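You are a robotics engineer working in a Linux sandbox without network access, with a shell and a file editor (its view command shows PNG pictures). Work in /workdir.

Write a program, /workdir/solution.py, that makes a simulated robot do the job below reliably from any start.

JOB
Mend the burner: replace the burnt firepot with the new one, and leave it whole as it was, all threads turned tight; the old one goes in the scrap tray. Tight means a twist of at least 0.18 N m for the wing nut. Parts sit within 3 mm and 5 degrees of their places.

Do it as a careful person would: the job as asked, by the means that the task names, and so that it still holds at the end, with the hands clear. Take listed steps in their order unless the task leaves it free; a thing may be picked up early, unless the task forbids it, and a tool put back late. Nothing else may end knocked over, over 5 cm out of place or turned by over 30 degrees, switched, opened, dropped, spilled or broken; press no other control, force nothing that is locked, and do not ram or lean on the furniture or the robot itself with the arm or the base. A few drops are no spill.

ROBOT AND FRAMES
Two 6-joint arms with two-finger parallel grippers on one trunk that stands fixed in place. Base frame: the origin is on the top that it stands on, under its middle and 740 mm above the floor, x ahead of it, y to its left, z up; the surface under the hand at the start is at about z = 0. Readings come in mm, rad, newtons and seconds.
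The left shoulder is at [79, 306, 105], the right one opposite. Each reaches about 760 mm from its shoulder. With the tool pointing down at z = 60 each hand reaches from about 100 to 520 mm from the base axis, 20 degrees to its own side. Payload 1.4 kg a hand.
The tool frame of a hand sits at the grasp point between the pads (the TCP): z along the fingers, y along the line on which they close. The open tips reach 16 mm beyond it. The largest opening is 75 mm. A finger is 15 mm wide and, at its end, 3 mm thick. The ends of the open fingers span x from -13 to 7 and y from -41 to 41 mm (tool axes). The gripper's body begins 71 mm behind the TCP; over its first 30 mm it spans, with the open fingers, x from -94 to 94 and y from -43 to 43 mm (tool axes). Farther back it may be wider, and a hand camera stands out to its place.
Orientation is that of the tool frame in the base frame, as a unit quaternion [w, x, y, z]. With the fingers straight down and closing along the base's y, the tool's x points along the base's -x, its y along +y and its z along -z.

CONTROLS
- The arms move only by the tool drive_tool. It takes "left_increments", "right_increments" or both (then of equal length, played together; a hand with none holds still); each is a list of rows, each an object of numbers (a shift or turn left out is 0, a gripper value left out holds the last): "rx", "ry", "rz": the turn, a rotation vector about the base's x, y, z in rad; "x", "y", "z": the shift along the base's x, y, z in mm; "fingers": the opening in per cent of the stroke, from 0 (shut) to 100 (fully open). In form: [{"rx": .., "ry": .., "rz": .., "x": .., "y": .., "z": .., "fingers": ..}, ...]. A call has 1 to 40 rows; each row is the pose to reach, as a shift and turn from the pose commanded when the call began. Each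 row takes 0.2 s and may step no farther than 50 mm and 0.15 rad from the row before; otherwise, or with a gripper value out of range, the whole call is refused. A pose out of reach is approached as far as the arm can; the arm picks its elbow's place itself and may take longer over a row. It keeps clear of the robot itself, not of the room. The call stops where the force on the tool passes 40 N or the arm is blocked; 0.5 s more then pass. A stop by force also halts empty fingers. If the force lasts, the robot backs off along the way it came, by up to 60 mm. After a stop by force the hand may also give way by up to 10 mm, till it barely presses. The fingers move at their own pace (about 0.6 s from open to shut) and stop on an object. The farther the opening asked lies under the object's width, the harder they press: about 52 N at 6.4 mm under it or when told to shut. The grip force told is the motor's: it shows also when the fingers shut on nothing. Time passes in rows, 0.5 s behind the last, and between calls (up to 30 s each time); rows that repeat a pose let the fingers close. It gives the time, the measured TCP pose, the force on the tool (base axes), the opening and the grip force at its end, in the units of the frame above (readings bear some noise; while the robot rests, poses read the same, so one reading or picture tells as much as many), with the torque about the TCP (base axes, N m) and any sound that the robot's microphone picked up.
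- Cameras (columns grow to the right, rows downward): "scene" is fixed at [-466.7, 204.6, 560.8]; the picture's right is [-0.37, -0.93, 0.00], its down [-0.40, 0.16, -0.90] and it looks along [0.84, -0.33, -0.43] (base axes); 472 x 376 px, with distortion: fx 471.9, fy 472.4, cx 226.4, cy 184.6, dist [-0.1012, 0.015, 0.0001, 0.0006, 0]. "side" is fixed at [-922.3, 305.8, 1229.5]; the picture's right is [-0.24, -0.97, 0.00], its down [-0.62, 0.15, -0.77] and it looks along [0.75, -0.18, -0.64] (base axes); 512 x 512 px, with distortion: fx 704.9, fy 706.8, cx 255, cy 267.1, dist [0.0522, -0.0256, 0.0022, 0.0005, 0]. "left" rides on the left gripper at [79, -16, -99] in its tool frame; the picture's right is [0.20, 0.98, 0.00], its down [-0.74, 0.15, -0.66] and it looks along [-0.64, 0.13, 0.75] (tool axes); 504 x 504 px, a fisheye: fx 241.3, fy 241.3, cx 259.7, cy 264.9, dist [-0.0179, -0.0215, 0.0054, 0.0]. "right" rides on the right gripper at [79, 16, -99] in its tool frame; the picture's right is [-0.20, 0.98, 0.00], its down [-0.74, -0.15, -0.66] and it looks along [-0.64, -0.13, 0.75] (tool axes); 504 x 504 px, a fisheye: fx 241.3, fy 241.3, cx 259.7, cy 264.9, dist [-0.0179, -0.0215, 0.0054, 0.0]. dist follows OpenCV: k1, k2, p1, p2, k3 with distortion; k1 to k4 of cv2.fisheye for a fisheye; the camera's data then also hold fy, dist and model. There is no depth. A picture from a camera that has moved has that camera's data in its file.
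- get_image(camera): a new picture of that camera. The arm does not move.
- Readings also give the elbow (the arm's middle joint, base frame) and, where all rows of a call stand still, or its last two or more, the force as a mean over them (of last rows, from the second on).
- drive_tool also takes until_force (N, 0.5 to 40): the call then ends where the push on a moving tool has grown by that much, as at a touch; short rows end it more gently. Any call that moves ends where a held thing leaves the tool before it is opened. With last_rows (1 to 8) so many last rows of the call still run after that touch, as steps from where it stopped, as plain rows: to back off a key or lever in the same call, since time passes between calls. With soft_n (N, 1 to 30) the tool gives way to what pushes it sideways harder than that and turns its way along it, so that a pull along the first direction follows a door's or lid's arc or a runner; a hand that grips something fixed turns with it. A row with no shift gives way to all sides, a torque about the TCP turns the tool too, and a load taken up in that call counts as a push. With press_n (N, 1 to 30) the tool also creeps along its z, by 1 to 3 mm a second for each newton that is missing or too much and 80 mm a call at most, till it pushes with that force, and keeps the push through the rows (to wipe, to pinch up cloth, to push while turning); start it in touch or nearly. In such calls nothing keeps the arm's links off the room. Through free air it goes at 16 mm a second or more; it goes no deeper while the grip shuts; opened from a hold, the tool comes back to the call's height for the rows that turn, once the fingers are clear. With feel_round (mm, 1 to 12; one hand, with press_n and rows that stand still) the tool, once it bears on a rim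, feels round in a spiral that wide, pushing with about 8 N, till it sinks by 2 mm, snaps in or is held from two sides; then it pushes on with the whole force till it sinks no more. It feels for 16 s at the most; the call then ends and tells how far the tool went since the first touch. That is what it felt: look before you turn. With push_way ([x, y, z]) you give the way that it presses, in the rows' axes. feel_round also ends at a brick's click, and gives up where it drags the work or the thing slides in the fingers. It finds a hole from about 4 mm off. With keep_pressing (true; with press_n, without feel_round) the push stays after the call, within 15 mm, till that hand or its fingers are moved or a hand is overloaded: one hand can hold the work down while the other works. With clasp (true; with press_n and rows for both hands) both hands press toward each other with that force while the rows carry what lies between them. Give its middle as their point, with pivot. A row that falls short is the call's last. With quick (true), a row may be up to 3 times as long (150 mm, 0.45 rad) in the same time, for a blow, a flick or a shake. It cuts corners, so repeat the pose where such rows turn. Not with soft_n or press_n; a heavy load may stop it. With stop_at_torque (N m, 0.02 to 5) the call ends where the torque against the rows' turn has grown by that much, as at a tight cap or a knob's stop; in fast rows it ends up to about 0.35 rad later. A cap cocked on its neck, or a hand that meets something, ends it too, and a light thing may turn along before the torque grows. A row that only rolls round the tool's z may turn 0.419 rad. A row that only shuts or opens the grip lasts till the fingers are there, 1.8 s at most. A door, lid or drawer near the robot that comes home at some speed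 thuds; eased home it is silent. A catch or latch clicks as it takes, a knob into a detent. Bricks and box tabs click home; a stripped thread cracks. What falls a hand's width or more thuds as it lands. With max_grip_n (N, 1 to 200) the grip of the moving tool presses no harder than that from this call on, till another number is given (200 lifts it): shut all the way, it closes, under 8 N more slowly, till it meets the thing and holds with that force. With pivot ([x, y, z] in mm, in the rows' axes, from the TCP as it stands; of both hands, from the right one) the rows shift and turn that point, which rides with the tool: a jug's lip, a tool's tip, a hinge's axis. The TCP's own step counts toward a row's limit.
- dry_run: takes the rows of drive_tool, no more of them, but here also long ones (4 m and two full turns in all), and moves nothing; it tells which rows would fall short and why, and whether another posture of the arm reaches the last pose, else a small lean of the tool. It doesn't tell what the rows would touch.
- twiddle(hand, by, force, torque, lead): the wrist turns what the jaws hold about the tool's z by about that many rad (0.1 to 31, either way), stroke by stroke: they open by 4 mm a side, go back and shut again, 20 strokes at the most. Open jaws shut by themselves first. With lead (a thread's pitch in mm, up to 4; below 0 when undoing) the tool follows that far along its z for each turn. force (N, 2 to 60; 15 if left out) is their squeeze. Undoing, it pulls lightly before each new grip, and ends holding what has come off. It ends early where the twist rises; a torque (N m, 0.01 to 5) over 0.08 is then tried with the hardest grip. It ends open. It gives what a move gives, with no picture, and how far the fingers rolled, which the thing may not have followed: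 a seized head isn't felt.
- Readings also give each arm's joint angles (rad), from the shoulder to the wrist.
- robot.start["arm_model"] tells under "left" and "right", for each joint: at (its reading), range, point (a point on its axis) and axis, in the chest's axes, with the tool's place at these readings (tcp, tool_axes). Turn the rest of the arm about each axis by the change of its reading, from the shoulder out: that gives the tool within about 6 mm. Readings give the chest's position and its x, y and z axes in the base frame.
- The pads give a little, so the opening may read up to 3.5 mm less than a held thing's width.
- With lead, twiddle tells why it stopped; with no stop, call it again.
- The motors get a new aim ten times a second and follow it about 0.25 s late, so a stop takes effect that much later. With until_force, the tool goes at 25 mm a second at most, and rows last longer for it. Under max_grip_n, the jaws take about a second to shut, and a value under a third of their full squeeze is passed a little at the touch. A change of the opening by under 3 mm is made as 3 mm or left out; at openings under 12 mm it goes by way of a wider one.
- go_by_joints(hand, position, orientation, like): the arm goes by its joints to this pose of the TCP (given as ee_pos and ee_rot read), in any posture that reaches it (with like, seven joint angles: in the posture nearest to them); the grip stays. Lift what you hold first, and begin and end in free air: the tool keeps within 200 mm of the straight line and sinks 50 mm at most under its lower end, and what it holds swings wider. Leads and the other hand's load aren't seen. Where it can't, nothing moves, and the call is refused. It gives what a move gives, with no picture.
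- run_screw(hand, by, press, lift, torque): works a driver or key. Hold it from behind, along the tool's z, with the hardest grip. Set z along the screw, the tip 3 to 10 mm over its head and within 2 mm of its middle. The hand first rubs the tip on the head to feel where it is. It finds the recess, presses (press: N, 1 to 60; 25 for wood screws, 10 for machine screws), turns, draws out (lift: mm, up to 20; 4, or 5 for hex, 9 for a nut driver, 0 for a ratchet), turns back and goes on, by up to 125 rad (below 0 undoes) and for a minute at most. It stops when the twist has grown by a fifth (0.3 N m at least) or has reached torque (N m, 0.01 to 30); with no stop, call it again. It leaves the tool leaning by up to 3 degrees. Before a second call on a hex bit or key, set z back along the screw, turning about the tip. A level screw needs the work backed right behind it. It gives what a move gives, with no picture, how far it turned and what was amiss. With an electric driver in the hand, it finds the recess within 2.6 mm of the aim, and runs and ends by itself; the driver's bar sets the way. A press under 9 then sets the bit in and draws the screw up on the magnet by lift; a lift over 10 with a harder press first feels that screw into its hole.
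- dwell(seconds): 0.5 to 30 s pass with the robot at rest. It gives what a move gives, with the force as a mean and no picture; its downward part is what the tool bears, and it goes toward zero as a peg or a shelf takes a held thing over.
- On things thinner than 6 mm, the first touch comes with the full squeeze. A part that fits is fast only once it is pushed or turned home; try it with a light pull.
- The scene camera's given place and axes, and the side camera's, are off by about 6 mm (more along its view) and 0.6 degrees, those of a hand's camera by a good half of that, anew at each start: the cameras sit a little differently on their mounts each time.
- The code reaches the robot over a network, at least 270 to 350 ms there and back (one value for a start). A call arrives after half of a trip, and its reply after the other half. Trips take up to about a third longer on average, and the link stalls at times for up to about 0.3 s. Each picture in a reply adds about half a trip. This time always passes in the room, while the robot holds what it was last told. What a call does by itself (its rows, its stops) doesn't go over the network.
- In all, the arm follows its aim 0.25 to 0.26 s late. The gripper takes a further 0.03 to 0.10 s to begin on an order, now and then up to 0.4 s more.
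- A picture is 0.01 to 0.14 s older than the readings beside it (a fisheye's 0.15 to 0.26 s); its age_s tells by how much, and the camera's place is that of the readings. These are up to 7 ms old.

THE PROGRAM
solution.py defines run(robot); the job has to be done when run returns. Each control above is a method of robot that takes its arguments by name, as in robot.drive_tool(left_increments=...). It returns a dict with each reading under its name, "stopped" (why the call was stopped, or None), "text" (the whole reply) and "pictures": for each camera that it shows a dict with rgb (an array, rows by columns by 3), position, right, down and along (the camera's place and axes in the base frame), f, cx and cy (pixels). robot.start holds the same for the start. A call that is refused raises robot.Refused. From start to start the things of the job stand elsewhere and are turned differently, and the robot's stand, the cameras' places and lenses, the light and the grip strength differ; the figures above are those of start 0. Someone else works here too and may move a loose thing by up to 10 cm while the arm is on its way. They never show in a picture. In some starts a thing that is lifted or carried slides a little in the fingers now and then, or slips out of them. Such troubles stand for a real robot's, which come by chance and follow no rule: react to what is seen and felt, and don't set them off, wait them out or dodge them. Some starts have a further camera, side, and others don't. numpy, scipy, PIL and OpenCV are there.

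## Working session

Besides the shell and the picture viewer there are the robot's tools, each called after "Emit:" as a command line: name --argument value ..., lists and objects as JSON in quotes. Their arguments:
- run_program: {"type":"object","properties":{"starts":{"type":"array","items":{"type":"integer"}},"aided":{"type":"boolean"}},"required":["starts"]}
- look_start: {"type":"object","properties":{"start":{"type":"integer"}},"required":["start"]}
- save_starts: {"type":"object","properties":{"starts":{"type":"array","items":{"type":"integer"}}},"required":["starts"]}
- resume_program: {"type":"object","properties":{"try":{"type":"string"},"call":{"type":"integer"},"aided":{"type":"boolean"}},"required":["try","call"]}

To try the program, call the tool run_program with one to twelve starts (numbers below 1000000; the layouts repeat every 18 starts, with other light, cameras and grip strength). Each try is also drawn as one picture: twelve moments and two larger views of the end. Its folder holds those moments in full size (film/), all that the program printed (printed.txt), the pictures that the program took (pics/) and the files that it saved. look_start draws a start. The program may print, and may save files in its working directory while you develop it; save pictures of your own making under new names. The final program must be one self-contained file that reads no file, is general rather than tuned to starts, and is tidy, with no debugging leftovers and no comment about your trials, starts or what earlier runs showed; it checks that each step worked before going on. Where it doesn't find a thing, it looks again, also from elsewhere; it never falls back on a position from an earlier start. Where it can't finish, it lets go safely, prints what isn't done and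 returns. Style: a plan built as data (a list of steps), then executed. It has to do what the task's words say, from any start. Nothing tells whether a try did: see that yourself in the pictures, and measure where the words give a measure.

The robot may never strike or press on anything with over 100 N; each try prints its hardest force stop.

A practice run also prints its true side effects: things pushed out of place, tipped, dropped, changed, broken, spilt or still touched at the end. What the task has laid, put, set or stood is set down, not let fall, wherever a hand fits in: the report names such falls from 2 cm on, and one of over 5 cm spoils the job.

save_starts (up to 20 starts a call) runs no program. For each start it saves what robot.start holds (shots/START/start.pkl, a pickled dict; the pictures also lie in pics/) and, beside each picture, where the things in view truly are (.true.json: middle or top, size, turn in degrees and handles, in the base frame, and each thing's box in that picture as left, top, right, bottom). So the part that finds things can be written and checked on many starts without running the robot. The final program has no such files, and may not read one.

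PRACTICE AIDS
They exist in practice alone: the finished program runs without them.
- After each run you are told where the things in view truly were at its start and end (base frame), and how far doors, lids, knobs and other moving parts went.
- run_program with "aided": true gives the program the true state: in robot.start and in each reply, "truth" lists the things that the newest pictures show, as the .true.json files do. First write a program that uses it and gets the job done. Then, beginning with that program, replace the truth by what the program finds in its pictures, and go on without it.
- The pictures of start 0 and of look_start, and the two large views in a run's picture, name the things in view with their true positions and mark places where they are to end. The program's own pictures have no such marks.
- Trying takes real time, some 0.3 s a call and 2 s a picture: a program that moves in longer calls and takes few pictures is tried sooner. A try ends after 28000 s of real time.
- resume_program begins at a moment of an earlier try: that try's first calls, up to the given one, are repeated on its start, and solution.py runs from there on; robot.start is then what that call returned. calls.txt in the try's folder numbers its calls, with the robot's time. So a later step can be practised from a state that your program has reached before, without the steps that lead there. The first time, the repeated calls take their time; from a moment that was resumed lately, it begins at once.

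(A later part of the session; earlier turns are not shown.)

```bash
cd /workdir && cat src/f_room.py src/g_sight.py
```

```text
# ---------------------------------------------------------------- the things and the ways to hold them

# Where the pads meet and the line on which they close, in the thing's frame; the gap that the thing gives there;
# the opening that clears it; the tool's leans about that line, in degrees.
Hold = namedtuple("Hold", "point across width opening leans")

# A way to lie: the thing's tilt about its x and y, its hold then, and the tilt from which it rolls on toward standing.
Lie = namedtuple("Lie", "tilt hold release")

# The tool's pose in a thing's frame, with the hold that it makes.
Grasp = namedtuple("Grasp", "pose hold")

TWIST = np.radians(15)
STEEP = (0, 12, 24, 32, 36, 39, 42, 45)
POT_WALLS = Hold((0, 0, 44), (0, 1, 0), 53.7, 75, (0, 8, 16, 24, 33, 42, 50, 55, 59, 62))
POT_LIES = [Lie((0, 0), POT_WALLS, None),
            Lie((95, 0), Hold((0, 19, 30), (0, 0, 1), 60, 75, (0, 12, 24)), (26, 0)),
            Lie((0, 95), POT_WALLS, (0, 10)),
            Lie((0, 180), POT_WALLS, (0, 100))]
BAR_LIES = [Lie((0, 0), Hold((0, 0, 13.5), (0, 1, 0), 25.5, 53, (0, 8, 16, 24)), None),
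            Lie((97, 0), Hold((0, 4, 10), (0, 0, 1), 20, 34, (0, 12, 24)), (45, 0)),
            Lie((180, 0), Hold((0, 0, 1), (0, 1, 0), 27.5, 41, (0, 12, 24)), (122, 0))]
NUT_WINGS = Hold((0, 0, 15.5), (1, 0, 0), 37, 54, STEEP)
NUT_LIES = [Lie((0, 0), Hold((0, 0, 8.3), (np.sin(TWIST), np.cos(TWIST), 0), 13.5, 41, (0, 4, 8, 12, 16)), None),
            Lie((88, 0), NUT_WINGS, (12, 0)),
            Lie((116, 0), NUT_WINGS, (28, 0)),
            Lie((180, 0), NUT_WINGS, (116, 0))]


def tilted(tilt):
    return turn(np.radians([*tilt, 0]))


class Thing:
    """Something that lies about, or is carried by a holder: a hand or another thing.

    patch is the length, width and height of the top by which it is picked out from the table.
    A part also has its ways to lie, standing first, and the rise by which the fingers clear it."""

    def __init__(self, name, shape, belief, patch=None, lies=(), rise=0.0, red=False, margin=0.0):
        self.name, self.shape, self.belief = name, shape, belief
        self.patch, self.lies, self.rise, self.red, self.margin = patch, lies, rise, red, margin
        self.part = belief.add(np.zeros(6))
        self.corners = np.vstack(shape.corners)
        self.low, self.high = self.corners.min(0), self.corners.max(0)
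        self.middle = (self.low + self.high) / 2
        sides = [np.linspace(a, b, int((b - a) / 24) + 2) for a, b in zip(self.low + 2, self.high - 2)]
        self.points = np.array(list(itertools.product(*sides)))
        self.colours = []
        self.lie = lies[0] if lies else None
        self.set(None, np.eye(4))
        self.found = False

    def set(self, holder, pose, shift=0.0, tilt=0.0):
        """Note that it now has this pose in the holder's frame (None: the base's), give or take mm and degrees."""
        self.holder, self.found, self.seen_from = holder, True, None
        self.anchor = frame(PAD * UP if isinstance(holder, Hand) else pose[:3, 3])
        self.offset = inv(self.anchor) @ pose
        self.slack = np.sqrt(np.diag(doubt(shift, tilt)))
        self.belief.fade(self.part, 0.0, self.slack)

    def loosen(self, shift, tilt):
        """Grow less sure of its pose, along and about the holder's axes."""
        self.belief.loosen(self.part, doubt(shift, tilt))

    def pose_at(self, mean):
        pose = nudged(self.anchor, mean[self.part]) @ self.offset
        return self.holder.pose_at(mean) @ pose if self.holder else pose

    @property
    def pose(self):
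        return self.pose_at(self.belief.mean)

    @property
    def local(self):
        """Its pose in the frame of its holder."""
        return nudged(self.anchor, self.belief.mean[self.part]) @ self.offset

    @property
    def place(self):
        return carry(self.pose, self.middle)

    @property
    def known(self):
        return self.holder.known if isinstance(self.holder, Thing) else self.found

    @property
    def held(self):
        return isinstance(self.holder, Hand)

    @property
    def grasp(self):
        """The grasp by which a hand holds it."""
        return Grasp(inv(self.local), self.lie.hold)

    def resting(self, tilt):
        """Its pose at this tilt, touching the table under the origin."""
        axes = tilted(tilt)
        return frame([*-(axes @ self.middle)[:2], -(self.corners @ axes[2]).min()], axes)

    def grasps(self, lie):
        """The grasps, each with a cost, for this way to lie; the fingertips keep off what it lies on."""
        hold, up = lie.hold, tilted(lie.tilt)[2]
        leans = np.radians(np.unique(np.r_[hold.leans, np.negative(hold.leans)]))
        for across, lean in itertools.product(np.outer([1, -1], hold.across), leans):
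            along = turn(across * lean) @ unit(across * (up @ across) - up)
            for shift in (0, -22, 22) if hold is POT_WALLS and abs(lean) > 0.9 else (0,):
                pose = frame(hold.point - PAD * along + [shift, 0, 0], np.c_[np.cross(across, along), across, along])
                tips = carry(pose, finger_balls(hold.opening)[:, :3]) @ up
                lift = max((self.corners @ up).min() + 0.8 - tips.min(), 0)
                if lift < 6:
                    yield 3.5 * abs(lean) / leans[-1] + abs(shift) / 10, Grasp(frame(lift * up) @ pose, hold)

    def load(self, offset):
        """Balls that cover it in the tool's frame."""
        return np.c_[carry(offset, self.points), np.full(len(self.points), 3.0)]

    def distance(self, points):
        """About how far these points lie from it."""
        local = carry(inv(self.pose), points).astype(np.float32)
        outside = np.linalg.norm(np.maximum(np.maximum(self.low - local, local - self.high), 0), axis=-1)
        close = outside < 110
        inner = [(local[close] @ planes[:, :3].T + planes[:, 3]).max(-1) for planes in self.shape.solids]
        outside[close] = np.where(outside[close] > 0, np.maximum(np.min(inner, 0), outside[close]), np.min(inner, 0))
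        return outside - self.margin


# ---------------------------------------------------------------- the room between the things

def high_posture(swing, roll=0.0, shoulder=-0.1):
    """The hand well above all things, leaning outward."""
    return np.array([swing, shoulder, -0.55 - shoulder, -0.08, 0.0, roll])


def over_table(tool, opening):
    """How far the gripper's body, and the fingers, keep off the table at this pose."""
    return [(carry(tool, balls[:, :3])[:, 2] - balls[:, 3]).min()
            for balls in (ARM_BALLS[ARM_BALLS[:, 0] == 6, 1:], finger_balls(opening))]


class Room:
    """Finds ways for the arms past the things and past each other."""

    def __init__(self, hands, things):
        self.hands, self.things = hands, things
        self.random = np.random.default_rng(0)

    def other(self, hand):
        return self.hands[hand is self.hands[0]]

    def rest(self, hand):
        return high_posture(0.15 * np.sign(hand.linkage.foot[1, 3]), shoulder=-0.35)

    def obstacles(self, but=()):
        return [thing for thing in self.things if thing.known and not thing.held and thing not in but]

    def gaps(self, hand, middles, radii, things, parked=True):
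        """How far each ball of a hand keeps from these things, from the other arm and from its own."""
        other = self.other(hand)
        theirs, sizes = (part[1:len(ARM_BALLS) + 4:2] for part in other.balls(self.rest(other) if parked else other.angles))
        gaps = (np.linalg.norm(middles[..., None, :] - theirs, axis=-1) - sizes).min(-1) - 25
        for thing in things:
            gaps[..., 2:] = np.minimum(gaps[..., 2:], thing.distance(middles[..., 2:, :]))
        own = np.linalg.norm(middles[..., 13:, None, :] - middles[..., None, :4, :], axis=-1) - radii[:4]
        gaps[..., 13:] = np.minimum(gaps[..., 13:], own.min(-1))
        return gaps - radii

    def clearance(self, hand, angles, parked=True):
        """At each posture, the least gap to anything, and the least height over the table."""
        middles, radii = hand.balls(angles, load=hand.burden)
        heights = (middles[..., 2:, 2] - radii[2:]).min(-1)
        return np.minimum(self.gaps(hand, middles, radii, self.obstacles(), parked).min(-1), heights), heights

    def effort(self, hand, poses, opening, thing, support=None, load=None):
        """How awkward it is to work on a thing at these tool poses; infinite where one is out of reach or blocked.

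        The fingers may come close to the table, to the support and to what is on that."""
        postures, room = [], np.inf
        for pose in poses:
            angles, left = hand.solve(pose)
            if left < 0.015:
                return np.inf
            postures.append(angles)
            room = min(room, left)
        near = [other for other in self.obstacles([thing]) if support and support in (other, other.holder)]
        middles, radii = hand.balls(np.array(postures), opening, load)
        wide = self.gaps(hand, middles, radii, self.obstacles(near + [thing])).min(0)
        close = np.min([middles[..., 2]] + [other.distance(middles) for other in near], (0, 1)) - radii
        arm, fingers = slice(2, len(ARM_BALLS)), slice(len(ARM_BALLS), len(ARM_BALLS) + 2 * len(FINGER_BALLS))
        gap = min(wide.min(), close[arm].min())
        if gap < -8 or min(wide[fingers].min(), close[fingers].min()) < -1.5:
            return np.inf
        return 25 * max(0.1 - room, 0) + (max(22 - gap, 0) / 9) ** 2

    def way(self, hand, goal, parked=True):
        """Postures from here to the goal, joined by even turns of the joints, and the least gap on the way."""
        origin = hand.angles
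        shares = np.linspace(0, 1, 17)[1:, None]

        def judge(vias):
            ends = np.concatenate([np.tile(origin, (len(vias), 1, 1)), vias, np.tile(goal, (len(vias), 1, 1))], 1)
            steps = np.diff(ends, axis=1)
            gaps, heights = self.clearance(hand, ends[:, :-1, None] + steps[:, :, None] * shares, parked)
            lengths = np.linalg.norm(steps * [350, 350, 300, 220, 150, 80], axis=-1)
            risks = (np.maximum(28 - gaps, 0) / 9) ** 3 + np.maximum(75 - heights, 0) / 30
            costs = (lengths * (1 + risks.mean(-1))).sum(-1)
            best = costs.argmin()
            return vias[best], costs[best], gaps[best].min()

        def lifted(angles, height):
            return hand.solve(hand.leaning(raised(hand.pose_at(hand.belief.mean, angles), height)))[0]

        direct = np.linspace(origin, goal, 4)[1:3]
        seeds = [direct] + [[lifted(origin, a), lifted(goal, b)] for a, b in itertools.product((15, 50, 120), repeat=2)]
        seeds += [[high_posture(q[0], q[5], shoulder) for q in (origin, goal)] for shoulder in (-0.1, -0.5)]
        limits = hand.linkage.low + 0.04, hand.linkage.high - 0.04
        vias, cost, gap = judge(np.clip(seeds, *limits))
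        enough = min(20, self.clearance(hand, np.array([origin, goal]), parked)[0].min() - 1)
        for spread in (0.3, 0.2, 0.2, 0.1, 0.1, 0.05):
            if gap > enough:
                break
            tries = vias + self.random.normal(0, spread, (40, 2, 6)) * self.random.random((40, 2, 1)) * [1, 1, 1, 1, 0.6, 2]
            tries[0] = vias
            vias, cost, gap = judge(np.clip(tries, *limits))
        if gap < min(0, enough) - 6:
            raise Trouble("there is no free way for the %s arm" % hand.side)
        return ([] if np.abs(vias - direct).max() < 0.03 else list(vias)) + [goal], gap

    def travel(self, hand, goal, opening=None, parked=True):
        """Move a hand to a posture, after the other one has gone to its rest."""
        if parked:
            self.settle(self.other(hand))
        if opening is not None and abs(opening - hand.opening) > 1:
            hand.grip(opening)
        postures = self.way(hand, goal, parked)[0]
        pace = (26.0, 0.14) if hand.load else (42.0, 0.25)
        goals = [g for a, b in zip([hand.angles] + postures, postures) for g in hand.arc(a, b, *pace)]
        hand.go(goals, quick=hand.load is None)

    def settle(self, hand):
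        """Bring a hand to its rest."""
        if np.abs(hand.angles - self.rest(hand)).max() > 0.08:
            self.travel(hand, self.rest(hand), parked=False)
# ---------------------------------------------------------------- finding the things

TABLE_SPAN, CELL = np.array([[0.0, -760.0], [920.0, 760.0]]), 8.0
HUES = (36, 32, 18)


def ramp(values, zero, one):
    return np.clip((values - zero) / (one - zero), 0, 1)


def colours(picture):
    """For each pixel, how much it looks like the yellow table and like the red tray; and its hue beside the table's."""
    if not hasattr(picture, "classes"):
        r, g, b = np.moveaxis(np.log(cv2.GaussianBlur(picture.rgb.astype(np.float32), (0, 0), 0.9) + 6), -1, 0)
        warm, yellow = r - g, g - b
        likely = (warm > 0) & (warm < 0.4) & (yellow > 0.25) & (g > 4)
        w, y, lit = [np.median(v[likely]) for v in (warm, yellow, g)] if likely.sum() > 500 else (0.2, 0.5, 5.0)
        table = ramp(yellow, 0.5 * y, 0.7 * y) * ramp(abs(warm - w), 0.25, 0.15) * ramp(g - lit, -1.5, -1.1)
        hues = np.dstack([(warm - w + 0.8) / 0.06, (yellow - y + 1.2) / 0.08, (g - lit + 3.4) / 0.25])
        picture.classes = np.dstack([table, ramp(warm - w, 0.3, 0.45)]).astype(np.float32)
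        picture.hues = np.ravel_multi_index(np.moveaxis(hues, -1, 0).astype(int), HUES, "clip")
    return picture.classes, picture.hues


def likeness(picture, hues):
    """For each pixel, how much more its hue goes with these hues than with the picture at large."""
    def spread(values):
        return ndimage.gaussian_filter(np.bincount(values, minlength=np.prod(HUES)).reshape(HUES) / len(values), 0.9)

    present = colours(picture)[1]
    own, usual = spread(hues), spread(present[picture.inside(np.dstack(np.indices(present.shape)[::-1]))])
    return (own / (own + 3 * usual + 1e-5)).astype(np.float32).ravel()[present]


def colours_at(picture, camera, points):
    """The two colour classes at points of the base frame, and whether the points are in the picture."""
    pixels = picture.pixels(carry(inv(camera), points))
    table, red = np.moveaxis(sample(colours(picture)[0], pixels), -1, 0)
    return table, red, picture.inside(pixels)


def plane(span, step, height=0.0):
    """A grid of points over a span of x and y."""
    axes = [np.arange(low, high + step / 2, step) for low, high in zip(*span)]
    return np.stack(np.meshgrid(*axes, [height], indexing="ij"), -1)[:, :, 0]


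def stencil(length, width, yaw, step, reach, middle=(0, 0)):
    """A turned rectangle on a grid of this step, with soft edges."""
    reach = step * np.ceil(reach / step)
    local = plane([(-reach, -reach), (reach, reach)], step) @ spin(yaw)
    beyond = (np.abs(local[..., :2] - middle) - [length / 2, width / 2]).max(-1)
    return ramp(beyond, step / 2, -step / 2).astype(np.float32)


def mean_under(layer, weights):
    return cv2.filter2D(layer.astype(np.float32), -1, weights / weights.sum(), borderType=cv2.BORDER_CONSTANT)
< truncated lines 301-335 >
...p.max(scores, 0), (0, 0), 1)
    peaks = np.argwhere((best == cv2.dilate(best, np.ones((9, 9)))) & (best > 0.4))
    peaks = sorted(map(tuple, peaks), key=lambda cell: -best[cell])[:30]
    return [flat(*top[cell][:2], yaws[np.argmax([score[cell] for score in scores])]) for cell in peaks]


def on_map(chart, points):
    """The values of a chart of the table at points of the base frame."""
    cells = (points[..., 1::-1] - TABLE_SPAN[0, ::-1]) / CELL
    return sample(np.pad(chart.astype(np.float32), 1), cells + 1)


def bare_table(views):
    """A chart of where some of the views, each a picture and its camera's pose, show the table itself."""
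    cells = plane(TABLE_SPAN, CELL)
    seen = [colours_at(picture, camera, cells) for picture, camera in views]
    return np.max([cv2.morphologyEx(table * shown, cv2.MORPH_OPEN, np.ones((3, 3))) for table, _, shown in seen], 0)


def leaflet_pose(views, bare):
    """Where a leaflet best explains what is hidden of the table, and how well."""
    top = np.zeros(bare.shape, np.uint8)
    cv2.fillConvexPoly(top, cv2.convexHull(np.argwhere(bare > 0.5)[:, ::-1].astype(np.int32)), 1)
    card = np.linspace(*LEAFLET_CARD, 11)[1::2]
    layers = np.zeros((len(card),) + bare.shape)
    for (picture, camera), (layer, (_, height)) in itertools.product(views, zip(layers, card)):
        eye, points = camera[:3, 3], plane(TABLE_SPAN, CELL, height)
        table, _, shown = colours_at(picture, camera, points)
        behind = on_map(top, eye + (points - eye) * eye[2] / max(eye[2] - height, 1))
        layer += shown * ((1 - table) * behind - 2 * table) / len(views)
    length, width = LEAFLET_FOOT
    yaws = np.arange(0, 2 * np.pi, np.pi / 72)
    scores = []
    for yaw in yaws:
        foot, wider = (stencil(length + more, width + more, yaw, CELL, 290) for more in (0, 50))
        scores.append(mean_under(bare, wider - foot) - 4 * mean_under(bare, foot) + 0.2 * sum(
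            mean_under(layer, stencil(length, CELL, yaw, CELL, 240, (0, y))) for layer, (y, _) in zip(layers, card)))
    k, i, j = np.unravel_index(np.argmax(scores), np.shape(scores))
    return flat(*(TABLE_SPAN[0] + CELL * np.array([i, j])), yaws[k]), scores[k][i, j]


def filling(thing, count, random):
    """Points strewn through a thing."""
    points = random.uniform(thing.low, thing.high, (20 * count, 3))
    inside = [(points @ planes[:, :3].T + planes[:, 3]).max(1) < 0 for planes in thing.shape.solids]
    return points[np.any(inside, 0)][:count]


def poses_in_cloud(thing, cloud, corner, step, random):
    """Different poses at which a thing best fills a cloud of evidence: lying flat, or askew. Each has its score."""
    def score(axes, middles):
        cells = (middles[:, None] + body @ axes.transpose(0, 2, 1) - corner) / step
        return ndimage.map_coordinates(cloud, np.moveaxis(cells, -1, 0), order=1, cval=-0.4).mean(1)

    def turns(spread):
        return Rotation.from_rotvec(random.normal(0, spread, (count, 3)) * np.where(askew[:, None], 1, UP)).as_matrix()

    count, body = 2400, filling(thing, 70, random) - thing.middle
    askew = np.arange(count) % 2 == 1
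    odds = np.maximum(ndimage.gaussian_filter(cloud, 0.2 * thing.high[1] / step + 0.5), 0).ravel() ** 4 + 1e-30
    cells = random.choice(cloud.size, count, p=odds / odds.sum())
    middles = corner + step * np.transpose(np.unravel_index(cells, cloud.shape))
    lies = random.integers(len(thing.lies), size=count)
    axes = turns(0.3) @ [spin(random.uniform(0, 2 * np.pi)) @ tilted(thing.lies[i].tilt) for i in lies]
    scores = score(axes, middles)
    for spread in np.geomspace(1, 0.06, 50):
        tries = turns(0.003 * thing.high[0] * spread) @ axes, middles + random.normal(0, 0.3 * thing.high[0] * spread, (count, 3))
        new = score(*tries)
        better = new > scores
        axes[better], middles[better], scores[better] = tries[0][better], tries[1][better], new[better]
    found = []
    for kind in np.unique(2 * lies + askew):
        left = np.flatnonzero(2 * lies + askew == kind)
        for _ in range(24):
            if len(left):
                i = left[scores[left].argmax()]
                found.append((scores[i], frame(middles[i] - axes[i] @ thing.middle, axes[i])))
                turned = np.abs(np.einsum("nij,ij->nj", axes[left], axes[i]) * [1, 1, 0]).sum(1)
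                turned += np.einsum("ni,i->n", axes[left, :, 2], axes[i, :, 2])
                left = left[(turned < 3 - (6 / thing.high[0]) ** 2) | (np.linalg.norm(middles[left] - middles[i], axis=1) > 15)]
    return found


class Eyes:
    """Draws what is known of the things, and of the hands that look at them, out of pictures."""

    def __init__(self, belief, things):
        self.belief, self.things = belief, things
        self.random = np.random.default_rng(0)

    def scenery(self, picture, thing):
        """The thing's shape with the larger parts on it, and all else that may hide it."""
        shape, back = Shape().add(thing.shape), inv(picture.pose_at(self.belief.mean))
        screens = [(picture.fingers, inv(picture.hand.mount), 1.5)]
        for other in self.things:
            if other.holder is thing and other.patch[1] > 20:
                shape.add(other.shape, other.local)
            elif other is not thing and other.known:
                screens.append((other.shape, back @ other.pose, -0.3 if other is thing.holder else 1.0))
        return shape, screens

    def view(self, picture, thing):
        """The thing's expected pose in the camera's frame, and how that changes with the belief."""
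        def pose_at(mean):
            return inv(picture.pose_at(mean)) @ thing.pose_at(mean)

        parts = np.r_[picture.hand.part, thing.part, thing.holder.part if isinstance(thing.holder, Thing) else []]
        return pose_at(self.belief.mean), self.belief.slope(pose_at, parts.astype(int))

    def expected(self, picture, thing):
        """The best fit near the pose that the thing is believed to have."""
        guess, slope = self.view(picture, thing)
        cover = slope @ self.belief.cover @ slope.T
        spread = np.sqrt(np.diag(cover))
        shape, screens = self.scenery(picture, thing)
        reach = int(np.clip(6 + 700 * spread[:3].max() / norm(guess[:3, 3]), 8, 60))
        turns = np.arange(1, min(2 * spread[5], np.pi / 2) * thing.high[0] / 5 + 0.5) * 5 / thing.high[0]
        loose = 4 * cover + doubt(1.0, 0.5, thing.high * [0, 0, 0.7])
        guesses = [guess @ flat(0, 0, yaw) for yaw in np.r_[0, turns, -turns]]
        return locate(picture, shape, guesses, loose, screens, reach)

    def elsewhere(self, picture, thing):
        """The best fit among the patches that may be the thing: near its last place, if it had one."""
        camera = picture.pose_at(self.belief.mean)
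        span = thing.pose[:2, 3] + np.outer([-1, 1], [150 + thing.high[0]] * 2) if thing.known else TABLE_SPAN
        shape, screens = self.scenery(picture, thing)
        poses = [inv(camera) @ pose for pose in patches(picture, camera, thing, span)]
        scores = [stands_out(picture, thing, pose, screens) for pose in poses]
        turns = np.arange(0, np.pi, np.pi / 10) if thing.patch[0] == thing.patch[1] else [0, 0.08, -0.08]
        loose = doubt([12, 12, 10], [3, 3, 8], (0, 0, thing.patch[2]))
        fits = [locate(picture, shape, [poses[i] @ flat(0, 0, yaw) for yaw in turns], loose, screens, 8)
                for i in np.argsort(scores)[::-1][:3] if scores[i] > 0.45]
        for fit in fits:
            fit.colour = stands_out(picture, thing, fit.pose, screens)
        return max(fits, key=lambda fit: fit.merit * fit.colour, default=Fit(np.eye(4)))

    def learn(self, picture, thing, fit, rough=0.0):
        guess, slope = self.view(picture, thing)
        noise = 4 * fit.cover + doubt(0.1, 0.05, thing.high * [0, 0, 0.7])
        noise += doubt(rough, 0.2 * rough, inv(fit.pose)[:3, 3])
        self.belief.learn(slope, apart(guess, fit.pose), noise)

    def alike(self, picture, thing, fit):
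        """The fit, or its like turned by half a turn, whichever is nearer to the thing's believed pose."""
        guess = self.view(picture, thing)[0]
        if abs(yaw_of(inv(guess) @ fit.pose)) > np.pi / 2:
            half = block_diag(spin(np.pi), spin(np.pi))
            fit.pose, fit.cover = fit.pose @ flat(0, 0, np.pi), half @ fit.cover @ half
        return fit

    def agrees(self, picture, thing, fit):
        guess, slope = self.view(picture, thing)
        return self.belief.surprise(slope, apart(guess, fit.pose), 4 * fit.cover + doubt(3, 1.5)) < 25

    def adopt(self, picture, thing, fit, rough=0.0):
        """Take it that the thing stands on the table where this fit shows it."""
        pose = picture.pose_at(self.belief.mean) @ fit.pose
        thing.set(None, flat(*pose[:2, 3], yaw_of(pose)), (80, 80, 2.5), (0.3, 0.3, 20))
        thing.lie = thing.lies[0] if thing.lies else None
        self.learn(picture, thing, fit, rough)

    def discover(self, pictures, thing):
        """Search all these pictures for a thing; take the clearest sighting, then all that agree with it."""
        thing.found = False
        sightings = [(self.elsewhere(picture, thing), picture) for picture in pictures]
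        for fit, picture in sorted(sightings, key=lambda sighting: -sighting[0].merit):
            if fit.share * fit.colour > 0.52:
                fit = self.alike(picture, thing, fit)
                if not thing.found:
                    self.adopt(picture, thing, fit, 2.0)
                elif self.agrees(picture, thing, fit):
                    self.learn(picture, thing, fit, 2.0)
        return thing.found

    def see(self, picture, thing):
        """Correct what is known of a thing from a new picture; tells whether it shows there."""
        if thing.holder is None:
            place = picture.hand.tool[:3, 3]
            same = thing.seen_from is not None and thing.seen_from[0] is picture.hand
            far = min(norm(place - thing.seen_from[1]) / 250, 1) if same else 1
            thing.loosen(np.array([1, 1, 0]) * (0.15 + 3 * far), (0, 0, 0.1 + 0.6 * far))
            self.belief.fade(thing.part[2:5], np.exp(-far), thing.slack[2:5])
            thing.seen_from = picture.hand, place
        elif thing.holder is picture.hand:
            thing.loosen((0.3, 0.05, 0.3), (0.1, 1, 0.1))
        fit = self.expected(picture, thing)
        if fit.share < 0.62 and thing.holder is picture.hand:
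            thing.loosen((2.5, 0.2, 2.5), (0.3, 6, 0.3))
            fit = max(fit, self.expected(picture, thing), key=lambda fit: fit.merit)
        elif fit.share < 0.62 and thing.holder is None:
            other = self.elsewhere(picture, thing)
            if other.share * other.colour > 0.42 and other.merit > 1.1 * fit.merit:
                fit = self.alike(picture, thing, other)
                if not self.agrees(picture, thing, fit):
                    self.adopt(picture, thing, fit)
                    return True
        shows = fit.share > 0.42 and fit.count > 6 + 0.4 * thing.high[0]
        if shows:
            self.learn(picture, thing, fit)
            for part in self.things:
                if part.lies and thing in (part, part.holder):
                    self.note_colours(picture, part)
        return shows

    # -- parts that have fallen

    def note_colours(self, picture, part):
        points = carry(inv(picture.pose_at(self.belief.mean)) @ part.pose, filling(part, 150, self.random))
        pixels = picture.pixels(points[unhidden(points, self.scenery(picture, part)[1])])
        columns, rows = np.round(pixels[picture.inside(pixels)]).astype(int).T
        part.colours = [*part.colours[-12:], colours(picture)[1][rows, columns]]

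    def evidence(self, pictures, part, points):
        """For each point, how much the pictures speak for the part being there."""
        total = np.zeros(len(points), np.float32)
        views = [carry(inv(picture.pose_at(self.belief.mean)), points) for picture in pictures]
        pixels = [picture.pixels(view) for picture, view in zip(pictures, views)]
        likes = [sample(likeness(picture, np.concatenate(part.colours)), spots) for picture, spots in zip(pictures, pixels)]
        likely = np.max(likes, 0) > 0.3
        for picture, view, spots, like in zip(pictures, views, pixels, likes):
            shown = picture.inside(spots)
            shown[shown & likely] = unhidden(view[shown & likely], self.scenery(picture, part)[1])
            total += shown * (like - 0.4)
        gaps = [other.distance(points[likely]) for other in self.things if other.known and other is not part and not other.margin]
        total[np.flatnonzero(likely)[np.min(gaps, 0) < -1.5]] = -0.6 * len(pictures)
        return total / len(pictures)

    def track_down(self, pictures, part, reach):
        """Find a part within reach of its last place, however it lies: by its colours, then by its edges."""
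        def fits(pose):
            return [locate(picture, part.shape, [inv(camera) @ pose], doubt(4, 3, part.middle), screen, 8, 1)
                    for picture, camera, screen in zip(pictures, cameras, screens)]

        part.found = False
        step = max(reach / 70, 2.0)
        corner = np.r_[part.place[:2] - reach, -6.0]
        cells = np.moveaxis(np.indices((int(2 * reach / step),) * 2 + (int(150 / step),)), 0, -1)
        cloud = self.evidence(pictures, part, corner + step * cells.reshape(-1, 3)).reshape(cells.shape[:3])
        guesses = poses_in_cloud(part, cloud, corner, step, self.random)
        best = max(map(first, guesses))
        cameras = [picture.pose_at(self.belief.mean) for picture in pictures]
        screens = [self.scenery(picture, part)[1] for picture in pictures]
        poses = []
        for picture, camera, screen in zip(pictures, cameras, screens):
            near = [inv(camera) @ pose for score, pose in guesses if score > best - 0.15]
            poses += [camera @ fit.pose for fit in likely_fits(picture, part.shape, near, doubt(5, 8, part.middle), screen, 8, 8)]
        pose, seen = max(((pose, fits(pose)) for pose in poses), default=(None, []),
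                         key=lambda both: sum(fit.merit for fit in both[1]))
        seen = [(picture, fit) for picture, fit in zip(pictures, seen) if fit.share > 0.42]
        if best < 0 or not seen:
            return False
        part.set(None, pose, 15, 15)
        for picture, fit in seen:
            self.learn(picture, part, fit, 1.0)
        part.lie, pose = max(((lie, part.pose @ flat(0, 0, yaw)) for lie in part.lies for yaw in (0, np.pi)),
                             key=lambda both: tilted(both[0].tilt)[2] @ both[1][2, :3])
        if tilt_of(pose) < 0.2 and pose[2, 3] < 10:
            part.set(None, flat(*pose[:2, 3], yaw_of(pose)), (3, 3, 2.5), (0.3, 0.3, 4))
        else:
            part.set(None, pose, 3, 3)
        return True
```

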